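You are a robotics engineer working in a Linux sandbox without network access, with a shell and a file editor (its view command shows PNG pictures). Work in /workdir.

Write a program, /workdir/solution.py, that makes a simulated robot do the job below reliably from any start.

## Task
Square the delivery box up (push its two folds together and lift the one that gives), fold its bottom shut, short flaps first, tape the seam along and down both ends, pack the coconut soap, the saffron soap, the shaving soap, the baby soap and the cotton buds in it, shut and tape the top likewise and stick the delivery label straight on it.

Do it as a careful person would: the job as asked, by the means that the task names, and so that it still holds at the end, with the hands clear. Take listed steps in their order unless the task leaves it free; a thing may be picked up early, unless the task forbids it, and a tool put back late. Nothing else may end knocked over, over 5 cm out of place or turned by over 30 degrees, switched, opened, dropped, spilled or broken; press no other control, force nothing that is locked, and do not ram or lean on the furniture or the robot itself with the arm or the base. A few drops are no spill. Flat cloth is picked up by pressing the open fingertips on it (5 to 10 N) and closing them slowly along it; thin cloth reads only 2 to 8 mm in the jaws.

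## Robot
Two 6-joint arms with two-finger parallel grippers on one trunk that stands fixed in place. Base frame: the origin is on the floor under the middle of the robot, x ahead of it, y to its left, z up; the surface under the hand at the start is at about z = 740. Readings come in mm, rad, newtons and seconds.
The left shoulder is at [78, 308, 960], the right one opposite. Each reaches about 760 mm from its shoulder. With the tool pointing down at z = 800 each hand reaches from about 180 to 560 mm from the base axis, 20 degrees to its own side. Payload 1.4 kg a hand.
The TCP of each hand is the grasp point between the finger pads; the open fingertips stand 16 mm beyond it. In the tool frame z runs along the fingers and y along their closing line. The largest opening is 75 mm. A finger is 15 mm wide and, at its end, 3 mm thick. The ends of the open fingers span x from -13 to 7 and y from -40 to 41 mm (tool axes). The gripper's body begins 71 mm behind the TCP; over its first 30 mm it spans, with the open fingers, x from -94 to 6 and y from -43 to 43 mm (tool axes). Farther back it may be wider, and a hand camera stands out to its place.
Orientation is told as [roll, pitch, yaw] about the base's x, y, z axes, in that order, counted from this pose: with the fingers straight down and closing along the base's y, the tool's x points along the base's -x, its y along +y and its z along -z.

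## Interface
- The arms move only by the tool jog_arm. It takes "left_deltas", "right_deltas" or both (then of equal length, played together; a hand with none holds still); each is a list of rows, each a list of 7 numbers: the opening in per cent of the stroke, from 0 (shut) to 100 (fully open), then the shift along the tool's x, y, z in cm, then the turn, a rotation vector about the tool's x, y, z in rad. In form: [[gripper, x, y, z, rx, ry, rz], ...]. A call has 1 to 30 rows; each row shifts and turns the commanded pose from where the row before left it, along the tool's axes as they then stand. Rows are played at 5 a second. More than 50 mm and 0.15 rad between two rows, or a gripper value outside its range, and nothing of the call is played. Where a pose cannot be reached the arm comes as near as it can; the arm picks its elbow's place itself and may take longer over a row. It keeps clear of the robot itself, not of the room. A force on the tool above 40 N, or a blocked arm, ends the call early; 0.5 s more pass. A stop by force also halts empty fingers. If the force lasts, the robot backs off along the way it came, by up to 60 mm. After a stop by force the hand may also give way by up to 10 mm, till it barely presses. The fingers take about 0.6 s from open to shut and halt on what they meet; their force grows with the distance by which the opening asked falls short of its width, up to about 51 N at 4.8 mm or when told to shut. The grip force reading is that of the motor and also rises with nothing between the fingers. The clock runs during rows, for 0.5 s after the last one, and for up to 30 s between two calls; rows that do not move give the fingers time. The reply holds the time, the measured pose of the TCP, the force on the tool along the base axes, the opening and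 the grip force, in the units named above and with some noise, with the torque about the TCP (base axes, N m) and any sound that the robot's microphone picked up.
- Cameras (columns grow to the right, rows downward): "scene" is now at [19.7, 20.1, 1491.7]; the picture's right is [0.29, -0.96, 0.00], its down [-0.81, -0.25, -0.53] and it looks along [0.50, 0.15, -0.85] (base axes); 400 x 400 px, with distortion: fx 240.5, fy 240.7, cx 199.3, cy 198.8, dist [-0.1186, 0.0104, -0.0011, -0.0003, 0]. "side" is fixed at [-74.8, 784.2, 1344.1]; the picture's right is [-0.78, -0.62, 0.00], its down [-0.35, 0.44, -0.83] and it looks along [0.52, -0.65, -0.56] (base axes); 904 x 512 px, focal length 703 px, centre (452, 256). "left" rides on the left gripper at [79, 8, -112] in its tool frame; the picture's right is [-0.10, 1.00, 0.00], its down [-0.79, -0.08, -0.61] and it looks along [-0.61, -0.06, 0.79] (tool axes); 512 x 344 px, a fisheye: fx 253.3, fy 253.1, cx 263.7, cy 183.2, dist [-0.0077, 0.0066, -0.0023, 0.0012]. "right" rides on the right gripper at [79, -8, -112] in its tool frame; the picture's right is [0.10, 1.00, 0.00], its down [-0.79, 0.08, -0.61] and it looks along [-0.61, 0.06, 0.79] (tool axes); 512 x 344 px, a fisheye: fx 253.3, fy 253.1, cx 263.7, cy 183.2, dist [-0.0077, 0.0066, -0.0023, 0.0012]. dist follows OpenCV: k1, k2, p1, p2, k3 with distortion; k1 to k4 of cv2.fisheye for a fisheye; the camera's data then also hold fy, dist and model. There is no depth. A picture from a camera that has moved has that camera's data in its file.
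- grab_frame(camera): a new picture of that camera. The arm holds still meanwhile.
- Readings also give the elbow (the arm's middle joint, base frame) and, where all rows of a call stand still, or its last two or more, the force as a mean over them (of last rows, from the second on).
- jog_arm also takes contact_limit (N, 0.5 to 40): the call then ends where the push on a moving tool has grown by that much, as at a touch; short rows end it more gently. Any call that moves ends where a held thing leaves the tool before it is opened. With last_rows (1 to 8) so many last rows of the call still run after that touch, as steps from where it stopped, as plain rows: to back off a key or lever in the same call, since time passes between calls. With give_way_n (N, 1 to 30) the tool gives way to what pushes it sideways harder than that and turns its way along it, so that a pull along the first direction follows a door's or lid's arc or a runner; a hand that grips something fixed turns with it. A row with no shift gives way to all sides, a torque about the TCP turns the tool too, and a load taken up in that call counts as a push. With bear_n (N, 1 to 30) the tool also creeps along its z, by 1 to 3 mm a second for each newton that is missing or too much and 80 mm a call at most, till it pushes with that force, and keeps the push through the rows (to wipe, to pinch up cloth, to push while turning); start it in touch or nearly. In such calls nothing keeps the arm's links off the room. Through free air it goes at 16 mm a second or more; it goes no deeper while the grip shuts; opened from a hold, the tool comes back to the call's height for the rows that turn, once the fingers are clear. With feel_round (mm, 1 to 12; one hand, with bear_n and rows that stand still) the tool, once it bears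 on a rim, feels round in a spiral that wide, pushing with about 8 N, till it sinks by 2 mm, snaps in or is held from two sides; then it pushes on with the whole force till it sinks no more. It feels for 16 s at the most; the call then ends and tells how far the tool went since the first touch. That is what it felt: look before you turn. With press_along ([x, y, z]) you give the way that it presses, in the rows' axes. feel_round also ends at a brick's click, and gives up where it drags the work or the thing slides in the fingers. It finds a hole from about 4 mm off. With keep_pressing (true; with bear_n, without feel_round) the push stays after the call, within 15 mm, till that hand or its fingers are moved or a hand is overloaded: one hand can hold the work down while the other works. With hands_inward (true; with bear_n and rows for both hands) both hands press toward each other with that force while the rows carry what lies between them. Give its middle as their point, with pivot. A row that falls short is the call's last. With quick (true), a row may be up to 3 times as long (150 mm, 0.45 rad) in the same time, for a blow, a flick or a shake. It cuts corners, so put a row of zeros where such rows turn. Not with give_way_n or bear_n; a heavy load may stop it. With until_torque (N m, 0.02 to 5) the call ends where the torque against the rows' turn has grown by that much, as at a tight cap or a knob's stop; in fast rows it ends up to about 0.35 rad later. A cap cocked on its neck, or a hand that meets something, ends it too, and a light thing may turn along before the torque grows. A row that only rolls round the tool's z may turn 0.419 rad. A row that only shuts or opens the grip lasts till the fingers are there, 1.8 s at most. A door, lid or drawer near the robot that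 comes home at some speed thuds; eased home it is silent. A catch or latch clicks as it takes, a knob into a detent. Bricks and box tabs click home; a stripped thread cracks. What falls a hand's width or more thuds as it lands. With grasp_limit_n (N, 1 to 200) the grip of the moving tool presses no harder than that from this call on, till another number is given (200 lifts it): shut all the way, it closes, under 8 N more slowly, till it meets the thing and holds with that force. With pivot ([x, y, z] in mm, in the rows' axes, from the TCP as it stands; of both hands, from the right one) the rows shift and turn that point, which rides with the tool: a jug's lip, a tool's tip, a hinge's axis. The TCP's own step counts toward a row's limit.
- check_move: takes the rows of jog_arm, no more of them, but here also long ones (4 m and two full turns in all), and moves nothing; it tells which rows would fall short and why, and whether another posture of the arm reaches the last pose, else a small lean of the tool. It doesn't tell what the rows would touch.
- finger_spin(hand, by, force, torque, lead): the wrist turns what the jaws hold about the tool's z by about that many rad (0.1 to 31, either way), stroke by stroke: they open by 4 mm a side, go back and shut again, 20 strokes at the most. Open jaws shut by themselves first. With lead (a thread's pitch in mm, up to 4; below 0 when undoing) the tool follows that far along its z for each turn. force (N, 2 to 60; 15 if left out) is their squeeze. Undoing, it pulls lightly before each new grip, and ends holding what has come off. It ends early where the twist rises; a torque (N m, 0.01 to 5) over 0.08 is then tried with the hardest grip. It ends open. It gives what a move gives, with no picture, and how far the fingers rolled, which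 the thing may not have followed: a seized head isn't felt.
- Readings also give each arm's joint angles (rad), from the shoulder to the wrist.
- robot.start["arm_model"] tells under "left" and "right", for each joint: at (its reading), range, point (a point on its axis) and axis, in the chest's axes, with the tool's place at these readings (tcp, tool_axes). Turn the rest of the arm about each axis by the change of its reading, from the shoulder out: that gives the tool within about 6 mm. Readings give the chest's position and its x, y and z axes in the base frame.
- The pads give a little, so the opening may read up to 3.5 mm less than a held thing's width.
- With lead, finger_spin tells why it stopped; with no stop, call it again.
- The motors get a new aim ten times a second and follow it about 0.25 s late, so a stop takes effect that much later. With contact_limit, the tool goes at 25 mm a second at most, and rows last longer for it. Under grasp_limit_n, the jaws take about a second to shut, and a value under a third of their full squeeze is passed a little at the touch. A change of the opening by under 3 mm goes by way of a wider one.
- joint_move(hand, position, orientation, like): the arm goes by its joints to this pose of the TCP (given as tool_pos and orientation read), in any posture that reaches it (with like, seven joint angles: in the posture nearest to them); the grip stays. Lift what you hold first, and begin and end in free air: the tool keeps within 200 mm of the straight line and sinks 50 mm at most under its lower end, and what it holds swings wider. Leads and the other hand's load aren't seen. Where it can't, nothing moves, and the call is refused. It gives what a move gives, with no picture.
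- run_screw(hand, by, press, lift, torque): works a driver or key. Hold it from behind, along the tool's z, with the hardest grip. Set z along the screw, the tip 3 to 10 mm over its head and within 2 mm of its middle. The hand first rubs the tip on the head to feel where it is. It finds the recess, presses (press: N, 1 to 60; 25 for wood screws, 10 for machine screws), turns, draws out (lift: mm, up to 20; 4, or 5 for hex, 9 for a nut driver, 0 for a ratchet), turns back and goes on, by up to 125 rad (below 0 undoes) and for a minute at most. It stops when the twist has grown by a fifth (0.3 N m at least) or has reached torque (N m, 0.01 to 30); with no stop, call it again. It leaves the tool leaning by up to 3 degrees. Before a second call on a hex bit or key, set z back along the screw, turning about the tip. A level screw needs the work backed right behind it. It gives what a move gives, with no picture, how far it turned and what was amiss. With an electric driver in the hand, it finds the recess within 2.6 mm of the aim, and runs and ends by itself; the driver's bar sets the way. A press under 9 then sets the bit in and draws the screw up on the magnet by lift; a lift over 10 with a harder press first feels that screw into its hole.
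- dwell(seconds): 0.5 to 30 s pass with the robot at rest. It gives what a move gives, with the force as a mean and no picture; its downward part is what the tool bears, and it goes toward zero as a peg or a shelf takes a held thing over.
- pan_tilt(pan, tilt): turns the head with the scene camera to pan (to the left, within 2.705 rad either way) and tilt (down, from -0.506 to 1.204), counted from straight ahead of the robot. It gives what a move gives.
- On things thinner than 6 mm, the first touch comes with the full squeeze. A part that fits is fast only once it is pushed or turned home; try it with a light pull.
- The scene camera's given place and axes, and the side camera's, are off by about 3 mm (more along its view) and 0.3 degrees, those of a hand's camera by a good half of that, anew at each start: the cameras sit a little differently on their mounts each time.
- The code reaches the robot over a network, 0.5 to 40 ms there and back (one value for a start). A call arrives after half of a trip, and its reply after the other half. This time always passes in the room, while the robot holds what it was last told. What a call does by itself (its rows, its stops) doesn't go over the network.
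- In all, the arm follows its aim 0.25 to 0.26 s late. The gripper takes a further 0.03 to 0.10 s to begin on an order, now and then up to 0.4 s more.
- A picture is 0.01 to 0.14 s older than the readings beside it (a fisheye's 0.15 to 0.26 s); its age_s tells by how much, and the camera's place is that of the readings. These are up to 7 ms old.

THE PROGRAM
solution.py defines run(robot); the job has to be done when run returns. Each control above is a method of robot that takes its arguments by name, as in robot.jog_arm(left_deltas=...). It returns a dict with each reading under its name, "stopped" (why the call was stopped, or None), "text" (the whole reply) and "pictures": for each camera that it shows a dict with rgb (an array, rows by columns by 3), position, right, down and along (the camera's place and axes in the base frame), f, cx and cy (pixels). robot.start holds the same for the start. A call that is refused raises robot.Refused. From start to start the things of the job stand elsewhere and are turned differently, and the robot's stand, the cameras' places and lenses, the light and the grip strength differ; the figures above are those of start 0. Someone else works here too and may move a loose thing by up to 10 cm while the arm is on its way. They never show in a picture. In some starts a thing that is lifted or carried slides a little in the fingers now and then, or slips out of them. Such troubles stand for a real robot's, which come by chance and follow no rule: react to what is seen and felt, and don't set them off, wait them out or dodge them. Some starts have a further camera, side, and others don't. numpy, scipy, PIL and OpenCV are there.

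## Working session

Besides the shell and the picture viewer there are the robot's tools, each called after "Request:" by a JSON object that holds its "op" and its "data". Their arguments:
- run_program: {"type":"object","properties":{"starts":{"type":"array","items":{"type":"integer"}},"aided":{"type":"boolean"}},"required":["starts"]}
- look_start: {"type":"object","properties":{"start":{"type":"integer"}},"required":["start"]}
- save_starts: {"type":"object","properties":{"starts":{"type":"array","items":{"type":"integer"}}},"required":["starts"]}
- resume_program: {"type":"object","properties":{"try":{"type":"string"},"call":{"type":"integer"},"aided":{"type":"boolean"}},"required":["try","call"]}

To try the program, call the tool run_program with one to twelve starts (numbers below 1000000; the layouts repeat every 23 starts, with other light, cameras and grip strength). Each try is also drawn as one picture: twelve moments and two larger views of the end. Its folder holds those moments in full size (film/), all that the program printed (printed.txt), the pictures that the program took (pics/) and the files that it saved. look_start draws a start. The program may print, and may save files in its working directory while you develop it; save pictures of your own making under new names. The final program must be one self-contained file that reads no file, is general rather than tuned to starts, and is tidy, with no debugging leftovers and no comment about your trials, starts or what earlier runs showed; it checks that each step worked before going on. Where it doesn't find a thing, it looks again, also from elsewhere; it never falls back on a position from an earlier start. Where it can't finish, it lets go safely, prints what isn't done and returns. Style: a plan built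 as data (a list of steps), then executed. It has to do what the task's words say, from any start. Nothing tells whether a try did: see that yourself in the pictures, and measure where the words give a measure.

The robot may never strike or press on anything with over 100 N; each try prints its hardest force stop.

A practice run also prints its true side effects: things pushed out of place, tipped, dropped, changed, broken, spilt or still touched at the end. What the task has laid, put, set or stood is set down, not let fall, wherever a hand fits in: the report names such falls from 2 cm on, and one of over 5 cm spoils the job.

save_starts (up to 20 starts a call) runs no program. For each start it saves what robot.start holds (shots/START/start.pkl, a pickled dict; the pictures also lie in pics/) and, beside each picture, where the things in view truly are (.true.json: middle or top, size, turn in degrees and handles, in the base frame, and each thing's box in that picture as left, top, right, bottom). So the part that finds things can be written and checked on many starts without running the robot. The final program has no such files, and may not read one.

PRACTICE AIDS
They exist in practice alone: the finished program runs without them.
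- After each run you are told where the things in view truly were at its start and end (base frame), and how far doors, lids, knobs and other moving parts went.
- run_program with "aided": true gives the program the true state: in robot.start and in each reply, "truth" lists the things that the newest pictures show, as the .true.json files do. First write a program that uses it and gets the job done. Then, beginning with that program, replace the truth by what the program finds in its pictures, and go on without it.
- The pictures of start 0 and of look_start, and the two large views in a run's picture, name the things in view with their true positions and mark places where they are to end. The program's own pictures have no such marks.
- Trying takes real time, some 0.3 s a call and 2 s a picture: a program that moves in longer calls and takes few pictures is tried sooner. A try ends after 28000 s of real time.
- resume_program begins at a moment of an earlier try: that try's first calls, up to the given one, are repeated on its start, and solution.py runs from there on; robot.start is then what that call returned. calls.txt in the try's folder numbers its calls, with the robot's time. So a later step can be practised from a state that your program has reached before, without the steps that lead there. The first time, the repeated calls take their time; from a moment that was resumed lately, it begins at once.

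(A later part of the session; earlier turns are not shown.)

```bash
cd /workdir; cat src/d_rig.py
```

```text
from c_body import *

# ----------------------------------------------------------------------------------------------
# Moving the soft arms
# ----------------------------------------------------------------------------------------------

TIP = vec(0, 0, 16)
STROKE = 75.0
SOFTNESS = 1 / vec(90, 90, 90, 10, 10, 9)
UNREAD_FLEX = vec(0.11, 0.11, 0.11, 0.035, 0.035, 0.035)
FRICTION = vec(0.6, 0.6, 0.6, 0.06, 0.06, 0.06)
MOST_TRIM = vec(9, 9, 9, 3, 3, 2)
TALLEST = 185.0
FIXED = {
    "table": [block(np.eye(4), (0, -1500, 500), (1500, 1500, TABLE))],
    "trunk": [block(np.eye(4), (-75, -434, 796), (165, 434, 862)), block(np.eye(4), (-90, -50, 890), (15, 50, 1560))],
}


class Trouble(Exception):
    """A step did not go as it should."""


class Stopped(Trouble):
    """A move ended early."""


class Aim:
    """Where the tool is truly to be, and the force with which its point `at` is to push there."""

    trim = np.zeros(6)

    def __init__(self, T, push=(0, 0, 0), at=TIP, trim=trim):
        self.pose, self.push, self.at, self.trim = T, np.asarray(push, float), at, trim

    def toward(self, other, s):
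        return Aim(blend(self.pose, other.pose, s), self.push + s * (other.push - self.push),
                   other.at if other.push.any() else self.at, self.trim + s * (other.trim - self.trim))


def tip_at(point, R, push=(0, 0, 0)):
    return Aim(pose(point, R) @ pose(-TIP), push)


def droop(posture):
    """How far the hand's own weight bends the wrist beyond what its motors read."""
    pitch = posture[1] + posture[2] + posture[3] - math.pi / 2
    sideways = math.sin(pitch) * math.sin(posture[4])
    return vec(0, 0, 0, 0.42 * math.tanh(3 * math.cos(pitch)), -0.27 * math.tanh(3 * sideways), 0) * DEG


class Arm:
    """One arm: its errors, its load and what it was last told."""

    def __init__(self, hand, reply):
        self.hand = hand
        self.zeros, self.stand, self.camera_seat = np.zeros(6), np.eye(4), np.eye(4)
        self.weight, self.weight_at, self.carried = 0.0, np.zeros(3), None
        self.read(reply)
        self.command, self.opening, self.aim = self.reading, self.gap, Aim(self.reading)

    def read(self, reply):
        turn = Rotation.from_euler("xyz", reply[self.hand + "_orientation"]).as_matrix()
        self.reading = pose(reply[self.hand + "_tool_pos"], turn @ np.diag([-1.0, 1.0, -1.0]))
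        self.gap = min(STROKE, max(0.0, reply[self.hand + "_finger_gap"]))
        self.angles = joints_from_reading(self.hand, reply[self.hand + "_joint angles"])

    def carry(self, weight=0.0, at=(0, 0, 0), balls=None):
        self.weight, self.weight_at, self.carried = weight, vec(*at), balls

    def body(self, postures, gap=None, bare=False):
        balls = hand_balls(max(self.gap, self.opening) if gap is None else gap, None if bare else self.carried)
        centres, radii = arm_balls(self.hand, postures, balls)
        return apply(self.stand, centres), radii

    def posture_for(self, T):
        posture, margin = inverse(self.hand, inv(self.stand) @ T)
        return posture - droop(posture), margin

    def pose_for(self, posture):
        return self.stand @ forward(self.hand, posture + droop(posture))

    def lag(self):
        return inverse(self.hand, self.command)[0] - inverse(self.hand, self.reading)[0]

    def posture(self):
        return inverse(self.hand, self.reading)[0] + self.zeros - UNREAD_FLEX * self.lag()

    def tool(self):
        return self.pose_for(self.posture())

    def tip(self):
        return apply(self.tool(), TIP)

    def levers(self, posture, at):
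        """Joint torques for each newton along the base axes at a point of the tool."""
        T, points, axes, _ = chain(self.hand, posture)
        return np.cross(axes, apply(T, at) - points) / 1000

    def order(self, aim):
        """The command that brings the tool to the aim."""
        posture, margin = self.posture_for(aim.pose)
        if margin < -0.03:
            raise Trouble(f"the {self.hand} hand cannot reach {aim.pose[:3, 3].round()}")
        torque = aim.trim.copy()
        if aim.push.any():
            torque += self.levers(posture, aim.at) @ aim.push
        if self.weight:
            torque += self.levers(posture, self.weight_at)[:, 2] * self.weight
        told = posture - self.zeros + SOFTNESS * (1 + UNREAD_FLEX) * torque
        return forward(self.hand, np.clip(told, COMMAND_LOW, COMMAND_HIGH))

    def torques(self):
        """What the joints bear beyond the load, from how far they give way."""
        return self.lag() / SOFTNESS - self.levers(self.posture(), self.weight_at)[:, 2] * self.weight

    def push(self, at=TIP, along=None):
        """The likeliest force with which the tool pushes, mainly along a direction where one is known."""
        spread = 900 * np.eye(3) if along is None else 900 * np.outer(along, along) + 0.5 * np.eye(3)
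        levers = self.levers(self.posture(), at)
        return spread @ levers.T @ np.linalg.solve(levers @ spread @ levers.T + np.diag(FRICTION ** 2), self.torques())

    def trimmed(self, aim):
        """The aim, with the torques added that now hold the tool off its course."""
        trim, pressing = self.torques(), aim if aim.push.any() else self.aim
        if pressing.push.any():
            along = unit(pressing.push)
            trim = trim - self.levers(self.posture(), pressing.at) @ along * (self.push(pressing.at, along) @ along)
        return Aim(aim.pose, aim.push, aim.at, trim / max(1, np.abs(trim / MOST_TRIM).max()))


COMMAND_LOW = np.maximum(JOINT_LOW + 0.004, vec(-9, -9, 0.3, -9, -9, -9))
COMMAND_HIGH = JOINT_HIGH - 0.004


class Rig:
    """The robot, with moves that keep clear of the known things."""

    def __init__(self, robot):
        self.robot = robot
        self.arms = {hand: Arm(hand, robot.start) for hand in SIDE}
        self.things = dict(FIXED)
        self.clutter = lambda points: points[..., 2] - (TABLE + TALLEST)
        self.random = np.random.default_rng(0)

    def call(self, control, **arguments):
        reply = getattr(self.robot, control)(**arguments)
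        if "t" in reply:
            for arm in self.arms.values():
                arm.read(reply)
        return reply

    def wait(self, seconds):
        self.call("dwell", seconds=seconds)

    def play(self, tracks, **options):
        """Plays, for each hand, a list of (aim, command) pairs, one to a row."""
        count = max(len(track) for track in tracks.values())
        for first in range(0, count, 30):
            rows = {}
            for hand, track in tracks.items():
                arm, rows[hand + "_deltas"] = self.arms[hand], []
                for index in range(first, min(count, first + 30)):
                    arm.aim, command = track[min(index, len(track) - 1)]
                    change, arm.command = inv(arm.command) @ command, command
                    row = np.r_[100 * arm.opening / STROKE, change[:3, 3] / 10, rotvec(change)]
                    rows[hand + "_deltas"].append(row.tolist())
            reply = self.call("jog_arm", **rows, **options)
            if reply["stopped"] or "out of reach" in reply["text"]:
                for hand in tracks:
                    arm = self.arms[hand]
                    arm.command = arm.reading
                    arm.aim = Aim(arm.tool())
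                raise Stopped(reply["stopped"] or "a hand could not go all the way")

    def follow(self, step=10.0, turn=0.1, **ways):
        """Both hands go straight from aim to aim, in step with each other."""
        ways = {hand: [a if isinstance(a, Aim) else Aim(a) for a in (way if isinstance(way, list) else [way])]
                for hand, way in ways.items()}
        tracks = {hand: [(self.arms[hand].aim, self.arms[hand].command)] for hand in ways}
        for index in range(max(len(way) for way in ways.values())):
            legs = {hand: (tracks[hand][-1][0], way[min(index, len(way) - 1)]) for hand, way in ways.items()}
            rows = 1.0
            for hand, (start, end) in legs.items():
                far, wide = apart(start.pose, end.pose)
                told_far, told_wide = apart(tracks[hand][-1][1], self.arms[hand].order(end))
                rows = max(rows, far / step, wide / turn, told_far / max(step, 15), told_wide / 0.12)
            rows = math.ceil(rows - 0.05)
            for row in range(1, rows + 1):
                self._add_row(tracks, {hand: start.toward(end, row / rows) for hand, (start, end) in legs.items()})
        self.play({hand: track[1:] for hand, track in tracks.items()})

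    def feel(self, step=6.0, **aims):
        """One short move that makes up for whatever held the hands back before it."""
        aims = {hand: aim if isinstance(aim, Aim) else Aim(aim) for hand, aim in aims.items()}
        self.follow(step, **{hand: self.arms[hand].trimmed(aim) for hand, aim in aims.items()})

    def arrive(self, step=8.0, within=1.2, **aims):
        """Goes straight to the aims, and makes up for the joints' friction till the fingertips are there."""
        self.follow(step, **aims)
        for _ in range(2):
            if any(np.linalg.norm(self.arms[hand].tip() - apply(self.arms[hand].aim.pose, TIP)) > within for hand in aims):
                self.feel(**aims)

    def _add_row(self, tracks, aims):
        orders = {hand: (tracks[hand][-1][1], self.arms[hand].order(aim)) for hand, aim in aims.items()}
        parts = int(max((vec(*apart(*pair)) / (48, 0.145)).max() for pair in orders.values())) + 1
        for hand, (before, after) in orders.items():
            tracks[hand] += [(aims[hand], blend(before, after, (part + 1) / parts)) for part in range(parts)]

    def open_to(self, **gaps):
        """Sets the openings that the fingers take on during the next move."""
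        for hand, gap in gaps.items():
            self.arms[hand].opening = gap

    def grip(self, limit=None, **gaps):
        self.open_to(**gaps)
        options = {} if limit is None else {"grasp_limit_n": limit}
        self.play({hand: [(self.arms[hand].aim, self.arms[hand].command)] for hand in gaps}, **options)

    def blocks(self, without=()):
        return [b for name, blocks in self.things.items() if name not in without for b in blocks]

    def other(self, hand):
        return self.arms["left" if hand == "right" else "right"]

    def room(self, hand, postures, blocks, beside=None, gap=None, touched=()):
        """Clearance of each ball in each posture; the fingers alone may meet the touched blocks."""
        centres, radii = self.arms[hand].body(postures, gap)
        room = np.minimum(block_distance(blocks, centres), self.clutter(centres))
        if touched:
            rest = slice(2 * len(FINGER_BALLS), None)
            room[:, rest] = np.minimum(room[:, rest], block_distance(touched, centres[:, rest]) + 10)
        if beside is not None:
            distances = cdist(centres.reshape(-1, 3), beside[0].reshape(-1, 3)) - beside[1]
            room = np.minimum(room, distances.min(1).reshape(room.shape) - 10)
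        return room - radii

    def ease(self, hand, poses, blocks, gap=None, beside=None, floor=-np.inf, touched=()):
        """How comfortably the poses are reached: the least of clearance (mm) and joint margin (0.01 rad)."""
        solved = []
        for T in poses:
            solved.append(self.arms[hand].posture_for(T.pose if isinstance(T, Aim) else T))
            if 100 * solved[-1][1] <= floor:
                return 100 * solved[-1][1]
        postures, margins = zip(*solved)
        return min(100 * min(margins), self.room(hand, np.array(postures), blocks, beside, gap, touched).min())

    def route(self, hand, goal, beside, margin=18.0):
        """Postures that lead to the goal clear of everything."""
        arm, blocks = self.arms[hand], self.blocks()
        ends = np.array([arm.posture_for(arm.aim.pose)[0], goal])
        end_room, end_centres = self.room(hand, ends, blocks, beside), arm.body(ends)[0]

        def free(a, b):
            postures = np.linspace(a, b, int(np.abs((b - a) * JOINT_SWEEP).sum() / 14) + 2)
            for some in (postures[2::5], postures):
                if len(some):
                    gone = np.linalg.norm(arm.body(some)[0][:, None] - end_centres, axis=-1)
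                    needed = np.minimum(margin, (end_room - 3 + 0.12 * gone).min(1))
                    if (self.room(hand, some, blocks, beside) < needed).any():
                        return False
            return True

        path = self._search(*ends, free)
        if path is None:
            raise Trouble(f"no free way for the {hand} arm")
        for _ in range(25 if len(path) > 2 else 0):
            first, last = sorted(self.random.uniform(0, len(path) - 1, 2))
            a, b = (path[int(s)] + s % 1 * (path[int(s) + 1] - path[int(s)]) for s in (first, last))
            if int(first) < int(last) and free(a, b):
                path = path[:int(first) + 1] + [a, b] + path[int(last) + 1:]
        return path

    def _search(self, start, goal, free):
        """Grows a tree of postures from either end till the two join."""
        if free(start, goal):
            return [start, goal]
        trees = [[[start]], [[goal]]]
        for attempt in range(1500):
            tree, facing = trees[attempt % 2], trees[1 - attempt % 2]
            spread = vec(0.4, 0.5, 0.5, 0.6, 0.5, 0.6) * self.random.uniform(0.2, 1 + attempt / 300)
            target = start + self.random.uniform() * (goal - start) + spread * self.random.normal(size=6)
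            target = np.clip(target, COMMAND_LOW + 0.12, COMMAND_HIGH - 0.12)
            branch = min(tree, key=lambda path: np.linalg.norm((path[-1] - target) * JOINT_SWEEP))
            far = np.linalg.norm((branch[-1] - target) * JOINT_SWEEP)
            target = branch[-1] + (target - branch[-1]) * min(1, self.random.uniform(40, 250) / far)
            if free(branch[-1], target):
                tree.append(branch + [target])
                nearest = min(facing, key=lambda path: np.linalg.norm((path[-1] - target) * JOINT_SWEEP))
                if free(target, nearest[-1]):
                    return (tree[-1] + nearest[::-1])[::1 - 2 * (attempt % 2)]
        return None

    def travel(self, step=40.0, **goals):
        """Takes the hands to their goals through free air, both at once where their ways are apart."""
        standing = {hand: arm.posture() for hand, arm in self.arms.items()}
        paths = {}
        for hand, goal in goals.items():
            arm, other = self.arms[hand], self.other(hand)
            posture, margin = arm.posture_for(goal.pose if isinstance(goal, Aim) else goal)
            if margin < -0.03:
                raise Trouble(f"the {hand} hand cannot reach its goal")
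            paths[hand] = self._paced(arm, self.route(hand, posture, other.body(standing[other.hand])), step)
            standing[hand] = posture
        groups = [[hand] for hand in paths]
        if len(paths) == 2:
            rows = np.arange(max(len(path) for path in paths.values()))
            (a, ra), (b, rb) = (self.arms[h].body(p[np.minimum(rows, len(p) - 1)]) for h, p in paths.items())
            if min((cdist(p, q) - ra[:, None] - rb).min() for p, q in zip(a, b)) > 50:
                groups = [list(paths)]
        for group in groups:
            self.follow(48, 0.145, **{hand: [self.arms[hand].pose_for(q) for q in paths[hand]] for hand in group})

    @staticmethod
    def _paced(arm, path, step):
        """One posture for each row along the path, with a gentle start and end."""
        fine = np.vstack([np.linspace(a, b, 12, endpoint=False) for a, b in zip(path, path[1:])] + [path[-1]])
        poses = [arm.pose_for(q) for q in fine]
        costs = [max(vec(*apart(a, b)) / (step, 0.12 * step / 40)) for a, b in zip(poses, poses[1:])]
        costs = np.r_[0, np.cumsum(np.maximum(costs, np.abs(np.diff(fine, axis=0)).max(1) / 0.2))]
        speeds = np.r_[0.5, np.ones(math.ceil(max(0, costs[-1] - 1.4))), 0.6, 0.3]
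        marks = np.cumsum(speeds) / speeds.sum() * costs[-1]
        return np.column_stack([np.interp(marks, costs, joint) for joint in fine.T])


JOINT_SWEEP = vec(450, 450, 400, 250, 180, 100)


def best_choice(score, low, high, seeds=(), tries=400, enough=np.inf):
    """The values between low and high that score best: a random search that narrows round the leaders."""
    random, low, high = np.random.default_rng(0), vec(*low), vec(*high)
    leaders = []
    for attempt in range(tries):
        if attempt < len(seeds):
            values = np.clip(seeds[attempt], low, high)
        elif attempt < tries // 4:
            values = random.uniform(low, high)
        else:
            left = 1 - attempt / tries
            parent = leaders[int(random.uniform() * left * len(leaders))][1]
            spread = (high - low) * (0.03 + 0.25 * left) * random.uniform(0.2, 1)
            values = np.clip(parent + spread * random.normal(size=len(low)) * (random.uniform(size=len(low)) < 0.6), low, high)
        floor = leaders[-1][0] if len(leaders) == 8 else -np.inf
        leaders = sorted(leaders + [(score(values, floor), values)], key=lambda leader: -leader[0])[:8]
        if leaders[0][0] >= enough:
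            break
    return leaders[0]
```

```bash
cd /workdir; cat src/e_sight.py src/f_things.py
```

```text
from d_rig import *

# ----------------------------------------------------------------------------------------------
# Finding shapes in pictures
# ----------------------------------------------------------------------------------------------

# Ranges of warmth, greenness and lightness (logarithmic), counted from the bench's own colour.
COLOURS = {
    "bench": ((-0.07, 0.065), (-0.04, 0.04), (-0.85, 0.4)),
    "card": ((0.42, 1.5), (-0.03, 0.22), (-1.5, 0.5)),
    "white": ((0.13, 0.42), (-0.045, 0.05), (-0.35, 1.2)),
    "paper": ((0.1, 0.42), (-0.045, 0.05), (0.05, 1.2)),
    "red": ((0.55, 2.0), (-0.8, -0.1), (-1.5, 0.4)),
    "charcoal": ((0.055, 0.28), (-0.045, 0.045), (-1.7, -0.27)),
    "slate": ((0.0, 0.2), (-0.05, 0.03), (-2.2, -0.33)),
    "blue": ((-0.5, -0.075), (-0.04, 0.07), (-0.9, 0.7)),
    "green": ((-0.12, 0.4), (0.17, 0.7), (-1.2, 0.4)),
}
SOFT_EDGE = vec(0.05, 0.03, 0.14)
CAMERA_MOUNT = {hand: pose((79, 8 * s, -112), tool_axes((-0.61, -0.06 * s, 0.79), (-0.79, -0.08 * s, -0.61)))
                for hand, s in SIDE.items()}


class Sight(View):
    """A view with its colours, and with the parts that the robot itself hides."""

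    def __init__(self, data, rig, camera, bench=None):
        super().__init__(data)
        self.camera, self.likenesses = camera, {}
        if camera in SIDE:
            arm = rig.arms[camera]
            self.angles, self.mount = arm.posture() - arm.zeros, inv(arm.reading) @ self.pose
            self.pose = arm.tool() @ self.mount @ arm.camera_seat
        self.grid = np.dstack(np.meshgrid(np.arange(1.5, self.width, 4), np.arange(1.5, self.height, 4)))
        eye, rays = self.pose[:3, 3], self.rays(self.grid)
        hidden = np.isfinite(ray_depths(FIXED["trunk"], eye, rays))
        for hand, arm in rig.arms.items():
            centres, radii = arm.body(arm.posture(), arm.gap, bare=True)
            ways = centres[0] - eye
            square = (ways ** 2).sum(1) - (radii + (2 if hand == camera else 8)) ** 2
            seen = np.linalg.norm(ways, axis=1) > 55
            hidden |= (rays @ ways[seen].T > np.sqrt(square[seen])).any(-1)
        self.hidden = self._full_size(hidden)
        light = np.log(cv2.GaussianBlur(self.rgb.astype(np.float32), (0, 0), 0.8) + 10)
        red, green, blue = light[..., 0], light[..., 1], light[..., 2]
        tints = np.dstack([red - blue, green - (red + blue) / 2, light.mean(2)])
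        ahead = np.abs(self.on_level(self.grid, TABLE)[..., :2] - (520, 100)) < (330, 520)
        self.bench = self._bench_colour(sample(tints, self.grid)[ahead.all(-1) & self.usable(self.grid)], bench)
        self.tints = tints - self.bench.astype(np.float32)

    @staticmethod
    def _bench_colour(tints, known):
        """The commonest colour among the bluest pixels, or near the colour known from before."""
        colour = np.median(tints[tints[:, 0] <= np.percentile(tints[:, 0], 20)], 0) if known is None else known
        for _ in range(4):
            near = (np.abs(tints - colour) < (0.1, 0.06, 0.45)).all(1)
            if near.sum() > 150:
                colour = np.median(tints[near], 0)
        return colour

    def _full_size(self, coarse):
        return cv2.resize(coarse.astype(np.float32), (self.width, self.height)) > 0.1

    def covered(self, blocks):
        return self._full_size(np.isfinite(ray_depths(blocks, self.pose[:3, 3], self.rays(self.grid))))

    def likeness(self, colour):
        """How much each pixel looks like the colour, from 0 to 1."""
        if colour not in self.likenesses:
            low, high = np.transpose(COLOURS[colour])
            depth = np.minimum(self.tints - low, high - self.tints) / SOFT_EDGE
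            self.likenesses[colour] = np.clip(depth.min(-1) + 0.5, 0, 1).astype(np.float32)
        return self.likenesses[colour]

    def edges(self, outline, colour, reach):
        """Keeps the outline's points that have an edge of the colour within reach, and moves them onto it."""
        steps = np.arange(-reach - 3, reach + 3.01, 0.25)
        pixels = outline.pixels[:, None] + steps[:, None] * outline.normals[:, None]
        slope = ndimage.gaussian_filter1d(sample(self.rgb.astype(np.float32), pixels), 3, axis=1, order=1)
        like = ndimage.uniform_filter1d(sample(self.likeness(colour), pixels), 7, axis=1)
        usable = self.usable(pixels)
        strength = (np.linalg.norm(slope[:, 12:-12], axis=-1) * (like[:, 2:-22] - 0.7 * like[:, 22:-2])
                    * usable[:, :-24] * usable[:, 24:])
        best = strength.argmax(1)
        outline.pixels = pixels[np.arange(len(best)), best + 12]
        return outline.keep((strength.max(1, initial=0) > 0.6) & (best > 0) & (best < strength.shape[1] - 1))


def settle(views, shape, values, spread, colour, screens=(), reaches=(6, 3, 2), cameras=None):
    """The values that lay the shape's outline on the edges seen, and the share of the outline that lies on one."""
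    start = values = np.array(values, float)
    for reach in reaches:
        for view, T in zip(views, cameras(values) if cameras else ()):
            view.pose = T
        outlines = [Outline(view, shape(values), screens) for view in views]
        total = sum(outline.outer.sum() for outline in outlines)
        outlines = [view.edges(o.keep(o.outer), colour, reach) for view, o in zip(views, outlines)]

        def misses(scaled):
            trial = start + scaled * spread
            blocks, poses = shape(trial), cameras(trial) if cameras else [view.pose for view in views]
            return np.concatenate([((view.pixels(apply(inv(T), o.points(blocks))) - o.pixels) * o.normals).sum(1)
                                   for view, T, o in zip(views, poses, outlines)])

        scaled = robust_fit(misses, (values - start) / spread, reach / 4)
        values = start + scaled * spread
    for view, T in zip(views, cameras(values) if cameras else ()):
        view.pose = T
    return values, (np.abs(misses(scaled)) < 1.5).sum() / max(total, 12)


def robust_fit(misses, scaled, scale, rounds=3):
    """Least squares that heed far misses little and keep the scaled values near zero."""
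    for _ in range(rounds):
        now = misses(scaled)
        slopes = np.column_stack([(misses(scaled + 1e-3 * step) - now) / 1e-3 for step in np.eye(len(scaled))])
        change = np.zeros(len(scaled))
        for width in (4, 2, 1, 1, 1):
            weighted = slopes.T / (1 + ((now + slopes @ change) / (width * scale)) ** 2)
            change = -np.linalg.solve(weighted @ slopes + np.eye(len(scaled)), weighted @ now + scaled)
        scaled = scaled + change
    return scaled


def contrast(views, blocks, colour, screens=(), shifts=np.zeros((1, 3))):
    """For each shift of the shape, how much more of the colour lies just inside its outline than just outside."""
    total, count = np.zeros(len(shifts)), np.zeros(len(shifts))
    for view in views:
        outline = Outline(view, blocks, screens, 10.0)
        outline.keep(outline.outer)
        points = outline.points(blocks)
        pixels = view.project(points + shifts[:, None])
        width = np.maximum(5 * view.focal[0] / np.linalg.norm(points - view.pose[:3, 3], axis=1), 2)[:, None]
        inside, outside = pixels - width * outline.normals, pixels + width * outline.normals
        seen, like = view.usable(inside) & view.usable(outside), view.likeness(colour)
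        total += ((sample(like, inside) - 0.7 * sample(like, outside)) * seen).sum(1)
        count += seen.sum(1)
    return total / (np.maximum(count, 0.6 * count.max()) + 3)


def search(views, shape, seeds, colour, screens=(), within=18, step=6):
    """The best of the seeds (x, y and further values of the shape) when each may shift within so many mm."""
    offsets = np.arange(-within, within + 1, step)
    shifts = np.array([(x, y, 0) for x in offsets for y in offsets], float)
    best = -np.inf, None
    for seed in seeds:
        scores = contrast(views, shape(seed), colour, screens, shifts)
        if scores.max() > best[0]:
            best = scores.max(), np.r_[seed[:2] + shifts[scores.argmax(), :2], seed[2:]]
    return best


CELL = 5.0
FLOOR = np.dstack(np.meshgrid(np.arange(80, 1000, CELL), np.arange(-650, 800, CELL), [TABLE], indexing="ij"))


def patches(views, colour, height, size, count, where):
    """The places on the bench where the views agree most that a patch of the colour lies at this height."""
    total, seen = np.zeros(FLOOR.shape[:2]), 0.3
    for view in views:
        pixels = view.project(FLOOR + Z * height)
        usable = view.usable(pixels)
        total, seen = total + sample(view.likeness(colour), pixels) * usable, seen + usable
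    share = (total / seen) ** 2 * where
    narrow, wide = (ndimage.gaussian_filter(share, width / CELL, mode="constant") for width in (size / 3, size))
    share = narrow - 1.4 * wide
    peaks = (share == ndimage.maximum_filter(share, int(size / CELL) | 1)) & (share > 0)
    return FLOOR[peaks][np.argsort(-share[peaks])[:count], :2]


def swing_onto(view, blocks, colour):
    """Points of the outline and the pixels where they show, for a camera that may be turned by some degrees."""
    outline = Outline(view, blocks, spacing=14.0)
    outline.keep(outline.outer)
    angles = np.arange(-7, 7.1, 0.8) * DEG
    swings = Rotation.from_rotvec([(a, b, c) for a in angles for b in angles for c in angles[1::3]]).as_matrix()
    like = cv2.GaussianBlur(view.likeness(colour), (0, 0), 2)
    inside, outside = (sample(like, view.pixels(view.local_rays(outline.pixels + out * outline.normals) @ swings))
                       for out in (-4, 4))
    return outline.points(blocks), view.pixels(view.local_rays(outline.pixels) @ swings[(inside - outside).sum(1).argmax()])


def calibrate(arm, views, blocks):
    """Finds the arm's joint zeros, its stand and its camera's seat from that camera's views of the flat box."""
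    usual = np.r_[vec(0, 1.3, -0.45, 0, 0, 0) * DEG, 0, 0, 0, 0, -DEG, np.zeros(6)]
    spread = np.r_[vec(0.6, 0.5, 0.5, 3, 2, 4) * DEG, 12, 8, 4, vec(0.4, 0.4) * DEG, 1, 1, 2, np.full(3, 0.2 * DEG)] / 3
    base = pose(arm_base(arm.hand))

    def cameras(values):
        arm.zeros, arm.stand = values[:6], base @ pose(values[6:9], rot((*values[9:11], 0), 1)) @ inv(base)
        arm.camera_seat = pose(values[11:14], rot(values[14:], 1))
        return [arm.pose_for(view.angles + arm.zeros) @ view.mount @ arm.camera_seat for view in views]

    rough = [swing_onto(view, blocks, "card") for view in views]

    def misses(scaled):
        return np.concatenate([(view.pixels(apply(inv(T), points)) - pixels).ravel() / 50
                               for view, T, (points, pixels) in zip(views, cameras(usual + scaled * spread), rough)])

    values = usual + robust_fit(misses, np.zeros(len(usual)), 0.1) * spread
    return settle(views, lambda _: blocks, values, spread, "card", reaches=(14, 9, 6, 4, 3, 2.5), cameras=cameras)[1]
from e_sight import *

# ----------------------------------------------------------------------------------------------
# The things of the job, and the bench round them
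# ----------------------------------------------------------------------------------------------

HERE = np.eye(4)
LYING = pose((0, 0, 6.3), np.column_stack([-Y, Z, -X]))
GOODS = {
    "coconut soap": ("white", (76, 30, 52)),
    "saffron soap": ("red", (76, 30, 52)),
    "shaving soap": ("charcoal", (56, 34, 40)),
    "baby soap": ("blue", (70, 28, 48)),
    "cotton buds": ("green", (80, 36, 44)),
}
LABEL = [block(HERE, (-45, -29, -0.1), (45, 29, 0.1))]
LABEL_ON_FEEDER = pose((0, 0, 75))
GUN_LYING = pose((0, 0, 29))
GUN_HANDLE = block(HERE, (-152, -29, -15), (-19, -6, 15))
GUN_RED = [GUN_HANDLE] + disc(pose((38, 8, 0)), 36, 24, 25)
GUN_SOLID = [GUN_HANDLE, block(HERE, (-17, -32, -29), (93, 38, 27)), block(HERE, (8, -47, -29), (68, 63, 27)),
             block(HERE, (90, -63, -29), (154, -15, 27))]


class Kind:
    """A thing that stands on the bench: what shows of it in its colour, and what it fills."""

    def __init__(self, colour, seen, yaws, solid=None, patch=None, size=None):
        self.colour, self.seen, self.yaws, self.solid = colour, seen, yaws, solid or seen
        self.patch = seen[0][0][:3, 3] if patch is None else vec(*patch)
        self.size = size or seen[0][1][:2].sum()

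    def shape(self, values):
        return placed(flat_pose(*values), self.seen)

    def refine(self, views, T, screens=(), reaches=(6, 3, 2)):
        """The pose near T that fits the views, and how well it does (0 to 1)."""
        start = (*T[:2, 3], heading(T[:3, 0]))
        values, share = settle(views, self.shape, start, vec(10, 10, 0.2), self.colour, screens, reaches)
        return flat_pose(*values), (share + contrast(views, self.shape(values), self.colour, screens)[0]) / 2

    def find(self, views, screens=(), where=True, count=6):
        """The pose that fits the views best of all on the given part of the bench, and how well it does."""
        results = [(HERE, 0.0)]
        for place in patches(views, self.colour, self.patch[2], self.size, count, where):
            seeing = nearest_views(views, vec(*place, TABLE + self.patch[2]), screens)[:4] or views[:1]
            seeds = [np.r_[place - (rot(Z, yaw * DEG) @ self.patch)[:2], yaw * DEG] for yaw in self.yaws]
            _, values = search(seeing[:3], self.shape, seeds, self.colour, screens, 6 * max(5, round(self.size / 20)))
            T, score = self.refine(seeing, flat_pose(*values), screens)
            if nearest_views(seeing, apply(T, self.patch), screens):
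                results.append((T, score))
            if results[-1][1] > 0.72:
                break
        return max(results, key=lambda result: result[1])


def nearest_views(views, point, screens):
    """The views that show the point, the nearest first."""
    def distance(view):
        way = point - view.pose[:3, 3]
        far = np.linalg.norm(way)
        shown = view.usable(view.project(point), 25) and ray_depths(screens, view.pose[:3, 3], way / far) > far
        return far if shown else np.inf

    return sorted((view for view in views if distance(view) < np.inf), key=distance)


def packet(colour, size):
    return Kind(colour, [(pose((0, 0, size[2] / 2)), vec(*size) / 2)], range(0, 180, 15))


BOARD_FACE = block(pose(R=rot(Y, 31 * DEG)), (0, -210, 0), (3, 210, 300))
BOARD_HEM = block(pose(R=rot(Y, 31 * DEG)), (0, -210, 0), (3, 210, 110))
FEEDER = [block(HERE, (-12, -60, 0), (97, 60, 75)), block(HERE, (-21, -50, 69), (-12, 50, 75))]
KINDS = {
    "box": Kind("card", list(carton(LYING, FLAT).values()), range(-42, 43, 6),
                [block(HERE, (-122, -171, 0), (122, 171, 13))], (0, 0, 10), 200),
    "board": Kind("white", [BOARD_HEM], range(-15, 16, 3), [BOARD_FACE, block(HERE, (15, -210, 0), (170, 210, 6))], size=420),
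    "feeder": Kind("white", placed(LABEL_ON_FEEDER, LABEL), range(-48, 49, 8), FEEDER + placed(LABEL_ON_FEEDER, LABEL)),
    "gun": Kind("red", placed(GUN_LYING, GUN_RED), range(-130, -20, 6), placed(GUN_LYING, GUN_SOLID), (38, 8, 54), 72),
    "label": Kind("white", LABEL, range(0, 180, 10)),
    **{name: packet(*looks) for name, looks in GOODS.items()},
}


class Ground:
    """The bench's extent, and the distance to whatever stands on it besides the known things."""

    LOW, BROAD = 45.0, 19.0

    def __init__(self, views):
        self.bare = np.zeros(FLOOR.shape[:2], bool)
        for view in views:
            bench = ndimage.binary_opening(view.likeness("bench") > 0.5, np.ones((3, 3))).astype(np.float32)
            self.bare |= self._seen(view) & (sample(bench, view.project(FLOOR)) > 0.9)
        labels, _ = ndimage.label(ndimage.binary_dilation(ndimage.binary_opening(self.bare, np.ones((5, 5))), iterations=4))
        cells = FLOOR[self.bare & (labels == np.bincount(labels[labels > 0]).argmax())][:, :2]
        frame = flat_pose(0, 0, wrap(cv2.minAreaRect(cells.astype(np.float32))[2] * DEG, math.pi / 2))
        low, high = np.percentile(cells @ frame[:2, :2], (0.3, 99.7), axis=0)
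        self.bench = block(frame, (*low, -500), (*high, 500))
        self.beyond = [block(frame, (low[0], low[1] - 900, 0), (high[0], low[1] - 25, 50)),
                       block(frame, (high[0] + 10, -1500, 0), (high[0] + 300, 1500, 900))]
        self.distances = None

    @staticmethod
    def _seen(view):
        steep = np.linalg.norm(FLOOR - view.pose[:3, 3], axis=-1) < 2.4 * (view.pose[2, 3] - TABLE)
        return steep & view.usable(view.project(FLOOR))

    def map_clutter(self, views, known):
        """Whatever covers the bench is taken to be low, or tall where its foot is broad."""
        covered = np.zeros(FLOOR.shape[:2], bool)
        for view in views:
            behind = view.covered([(T, half + 7) for T, half in known]).astype(np.float32)
            covered |= self._seen(view) & (sample(behind, view.project(FLOOR)) < 0.5)
        covered &= ~self.bare & (self.inside(FLOOR) > 14) & (block_distance(known, FLOOR) > 8)
        depth = CELL * ndimage.distance_transform_edt(ndimage.binary_opening(covered, np.ones((2, 2))))
        self.top = np.select([depth > self.BROAD, depth > 0], [TALLEST, self.LOW], -1.0)
        filled = ndimage.maximum_filter(self.top, 2)[::2, ::2, None] >= np.arange(0, 320, 10.0)
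        self.distances = np.minimum(10 * ndimage.distance_transform_edt(~filled), 500) - 5

    def clutter(self, points):
        index = np.moveaxis(points - FLOOR[0, 0], -1, 0) / 10
        return ndimage.map_coordinates(self.distances, index, order=1, mode="nearest")

    def inside(self, points):
        return -block_distance([self.bench], points)
```

```bash
cd /workdir; cat src/g_job.py
```

```text
from f_things import *

# ----------------------------------------------------------------------------------------------
# Keeping track of the scene
# ----------------------------------------------------------------------------------------------

PARKED = {hand: pose((230, 520 * s, 1030), aimed(0.9 * s, 0.5)) for hand, s in SIDE.items()}
HEAD_TURNS = ((0.25, 1.05), (0.0, 0.95), (0.55, 0.95), (-0.35, 0.95))
CORNERS = np.array([(a, b, c) for a in (-1, 1) for b in (-1, 1) for c in (-1, 1)], float)
SURE = 0.55


def corners(blocks):
    return np.vstack([apply(T, CORNERS * half) for T, half in blocks])


class Box:
    """The delivery box: its middle's pose, the angle in its folds, and how far each flap is folded."""

    def __init__(self, T, corner, flaps=None):
        self.corner, self.flaps = corner, dict(flaps or {})
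        self.parts = carton(T, corner, self.flaps)
        lift = Z * (TABLE - corners(self.parts.values())[:, 2].min())
        self.pose = shifted(T, lift)
        self.parts = {name: (shifted(middle, lift), half) for name, (middle, half) in self.parts.items()}
        self.blocks = list(self.parts.values())
        self.upper_end = round(T[2, 2])

    def changed(self, motion=HERE, corner=None, flaps=()):
        return Box(motion @ self.pose, self.corner if corner is None else corner, {**self.flaps, **dict(flaps)})

    def frame(self, toward=0.0):
        """A level frame at the middle, its x along the seam (of a lying box, along its axis) and near that heading."""
        yaw = heading(self.pose[:3, 0 if self.upper_end else 2])
        return pose(self.pose[:3, 3], rot(Z, toward + wrap(yaw - toward, math.pi)))

    def flap_at(self, hinge):
        frames = wall_frames(self.corner)
        return max(WALLS, key=lambda wall: (self.pose @ frames[wall])[:3, 1] @ hinge[:3, 0]), self.upper_end


def viewpoint(hand, target, azimuth, elevation, distance, roll):
    """The tool pose whose camera shows the target above the fingers."""
    away = level(azimuth * DEG) * math.cos(elevation * DEG) + Z * math.sin(elevation * DEG)
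    camera = pose(target + away * distance, tool_axes(-away, -Z) @ rot(Z, roll * DEG) @ rot(X, -16 * DEG))
    return camera @ inv(CAMERA_MOUNT[hand])


class Job(Rig):
    """The robot with what it knows of the scene."""

    def __init__(self, robot):
        super().__init__(robot)
        self.kinds, self.places, self.bench_colours = dict(KINDS), {}, {}
        self.box = self.ground = None
        self.stations, self.packed, self.held, self.homes = {}, {}, {}, {}
        self.spare_map, self.rips = None, 0

    def call(self, control, **arguments):
        reply = super().call(control, **arguments)
        self.rips += sum(line.count("rip") for line in reply["text"].splitlines() if line.startswith("heard"))
        return reply

    def spare(self, points):
        """How far the points lie outside the part of the bench that the work needs."""
        index = np.moveaxis(points - FLOOR[0, 0], -1, 0)[:2] / CELL
        return ndimage.map_coordinates(self.spare_map, index, order=1, mode="nearest")

    def above(self, hand, T, distance, way=None):
        """A pose so far back along the fingers, or the given way, or as near to that as the arm reaches."""
        way = -T[:3, 2] if way is None else way
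        inward = unit((arm_base(hand) - T[:3, 3]) * (1, 1, 0))
        poses = [shifted(T, distance * (way + pull * inward)) for pull in (0, 0.15, -0.15, 0.3, -0.3, 0.5)]
        return max(poses, key=lambda T: min(0.04, self.arms[hand].posture_for(T)[1]))

    def look(self, *cameras):
        if set(cameras) & set(SIDE):
            self.wait(0.8)
        views = []
        for camera in cameras:
            picture = self.call("grab_frame", camera=camera)["pictures"][camera]
            views.append(Sight(picture, self, camera, self.bench_colours.get(camera)))
            self.bench_colours.setdefault(camera, views[-1].bench)
        return views

    def put(self, name, T):
        self.places[name], self.things[name] = T, placed(T, self.kinds[name].solid)

    def put_box(self, box):
        self.box, self.things["box"] = box, box.blocks

    def beside(self, hand):
        other = self.other(hand)
        return other.body(other.posture())

    def view_of(self, hand, target, azimuths, elevations, distances):
        """A comfortable pose from which the hand's camera has a free view of the target."""
        blocks, beside = self.blocks(), self.beside(hand)

        def score(values, floor):
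            T = viewpoint(hand, target, *values)
            return min(30, self.ease(hand, [T], blocks, STROKE, beside, floor)) - abs(values[3]) / 30

        low, high = np.transpose([azimuths, elevations, distances, (-110, 110)])
        ease, values = best_choice(score, low, high, [(low + high) / 2], tries=250, enough=28)
        if ease < 5:
            raise Trouble(f"the {hand} camera has no place to look from")
        return viewpoint(hand, target, *values)

    def watch_box(self, *hands):
        """Draws the hands back to either side of the box, and returns the head's and their views of it."""
        target = self.box.pose[:3, 3] + Z * 10
        self.travel(**{hand: self.view_of(hand, target, sorted(SIDE[hand] * vec(65, 135)), (32, 56), (370, 450))
                       for hand in hands or SIDE})
        return self.look("scene", *(hands or SIDE))

    def see_box(self, views=None, loose=(), rigid=False):
        """Brings the box's pose, its corner and the loose flaps up to date; returns how far it was off."""
        views, box, screens = views or self.watch_box(), self.box, self.blocks(["box"])

        def shaped(values):
            motion = pose((*values[:2], 0)) @ turn_about(box.pose[:3, 3], Z, values[2])
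            return box.changed(motion, max(FLAT, values[3]), zip(loose, values[4:]))

        def shape(values):
            return shaped(values).blocks

        def fitted(values):
            for index in range(4, len(values)):
                trials = [np.r_[values[:index], fold * DEG, values[index + 1:]] for fold in range(-8, 90, 12)]
                values = max([values] + trials, key=lambda trial: contrast(views, shape(trial), "card", screens)[0]
                             - 0.012 * abs(trial[index] - expected[index]))
            values, share = settle(views, shape, values, spread, "card", screens, (9, 5, 3, 2))
            return (share + contrast(views, shape(values), "card", screens)[0]) / 2, values

        expected = np.r_[0, 0, 0, box.corner, [box.flaps.get(flap, 0) for flap in loose]]
        spread = np.r_[15, 15, 0.2, 1e-4 if rigid else 0.2, np.full(len(loose), 0.03)]
        score, values = fitted(expected)
        for within, yaws, skews in ((36, 12, 12), (132, 48, 36)):
            if score < 0.7:
                seeds = [np.r_[0, 0, yaw * DEG, box.corner + skew * DEG, expected[4:]] for yaw in range(-yaws, yaws + 1, 12)
                         for skew in ([0] if rigid else range(-skews, 13, 12))]
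                found = fitted(search(views, shape, seeds, "card", screens, within, 12)[1])
                score, values = max((score, values), found, key=lambda result: result[0])
        self.note("box", score, values)
        if score < SURE:
            raise Trouble("the box does not look as it should")
        self.put_box(shaped(values))
        return np.linalg.norm(values[:3] * (1, 1, 100))

    def note(self, *words):
        pass

    def free_bench(self, name):
        """Where on the bench a thing may be: beside the other known things, and not far from the box."""
        others = self.blocks([name, "table"])
        return ((self.ground.inside(FLOOR) > 0) & (block_distance(others, FLOOR + 25 * Z) > 0)
                & (np.abs(FLOOR[..., 1] - self.box.pose[1, 3]) < 560))

    def locate(self, name, views, kinds=None):
        """Finds a thing in the views; where they leave doubt, looks again from elsewhere."""
        screens, where = self.blocks([name]), self.free_bench(name)
        middle = self.box.pose[:3, 3] * (1, 1, 0) + Z * (TABLE + 25)
        spots = [middle + (x, y, 0) for y in (250, -230, 0) for x in (120, -80)]
        for attempt in range(2 * len(spots) + 1):
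            results = [(*kind.find(views, screens, where), kind) for kind in kinds or [self.kinds[name]]]
            T, score, kind = max(results, key=lambda result: result[1])
            self.note(name, score, T)
            if score > SURE + 0.05 and len(nearest_views(views, apply(T, kind.patch), screens)) > 1:
                self.kinds[name] = kind
                return self.put(name, T)
            target = apply(T, kind.patch) if attempt % 2 == 0 and score > 0.3 else spots[attempt // 2 % len(spots)]
            hand = "left" if target[1] > 0 else "right"
            bearing = heading(arm_base(hand) - target) / DEG
            try:
                self.travel(**{hand: self.view_of(hand, target, (bearing - 100, bearing + 100), (50, 88), (260, 400))})
                views = views + self.look(hand)
            except Trouble:
                continue
        raise Trouble(f"the {name} is nowhere to be seen")


def varied_views(job, hand, target, count):
    """Poses that show the target, as unlike in posture as can be."""
    arm, blocks, beside, pool = job.arms[hand], job.blocks(), job.beside(hand), []
    for _ in range(8000):
        T = viewpoint(hand, target, *job.random.uniform((0, 40, 290, -180), (360, 88, 420, 180)))
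        if len(pool) < 25 * count and job.ease(hand, [T], blocks, STROKE, beside, 15) > 15 and T[2, 3] > TABLE + 130:
            pool.append(arm.posture_for(T)[0])
    if len(pool) < count:
        raise Trouble(f"the {hand} camera has no place to look from")
    pool = np.array(pool)
    chosen = [pool[np.abs(pool - pool.mean(0)).sum(1).argmin()]]
    while len(chosen) < count:
        chosen.append(pool[cdist(pool, chosen).min(1).argmax()])
    return [arm.pose_for(posture) for posture in sorted(chosen, key=lambda posture: posture[5])]


def find_flat_box(job):
    for pan, tilt in HEAD_TURNS:
        job.call("pan_tilt", pan=pan, tilt=tilt)
        views = job.look("scene")
        T, score = KINDS["box"].find(views, count=3)
        if score > SURE:
            job.put_box(Box(T @ LYING, FLAT))
            return views
    raise Trouble("the flat box is nowhere to be seen")


def map_bench(job, views):
    job.ground = Ground(views)
    job.things["room"] = job.ground.beyond
    if "board" not in job.things:
        T, score = KINDS["board"].find(views[:1], job.box.blocks, job.free_bench("board"), 2)
        if score > SURE:
            job.put("board", T)
    job.ground.map_clutter(views, job.blocks(["table", "trunk", "room"]))
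    job.clutter = job.ground.clutter


def survey(job):
    """Finds the box, learns each arm's errors from views of it, and finds the other things."""
    job.travel(**PARKED)
    views = find_flat_box(job)
    map_bench(job, views)
    for hand, arm in job.arms.items():
        own = []
        for T in varied_views(job, hand, job.box.pose[:3, 3], 8):
            job.travel(**{hand: T})
            own += job.look(hand)
        job.travel(**{hand: PARKED[hand]})
        if job.see_box(job.look("scene"), rigid=True) > 4:
            raise Trouble("the box moved while it was looked at")
        share = calibrate(arm, own, job.box.blocks)
        arm.aim = Aim(arm.tool())
        job.note(hand, share, arm.zeros / DEG)
        if share < SURE:
            raise Trouble(f"the {hand} camera's views do not agree")
        views += own
    for name in ("feeder", "gun", *GOODS):
        job.locate(name, views)
    job.homes = dict(job.places)
    map_bench(job, views)
```

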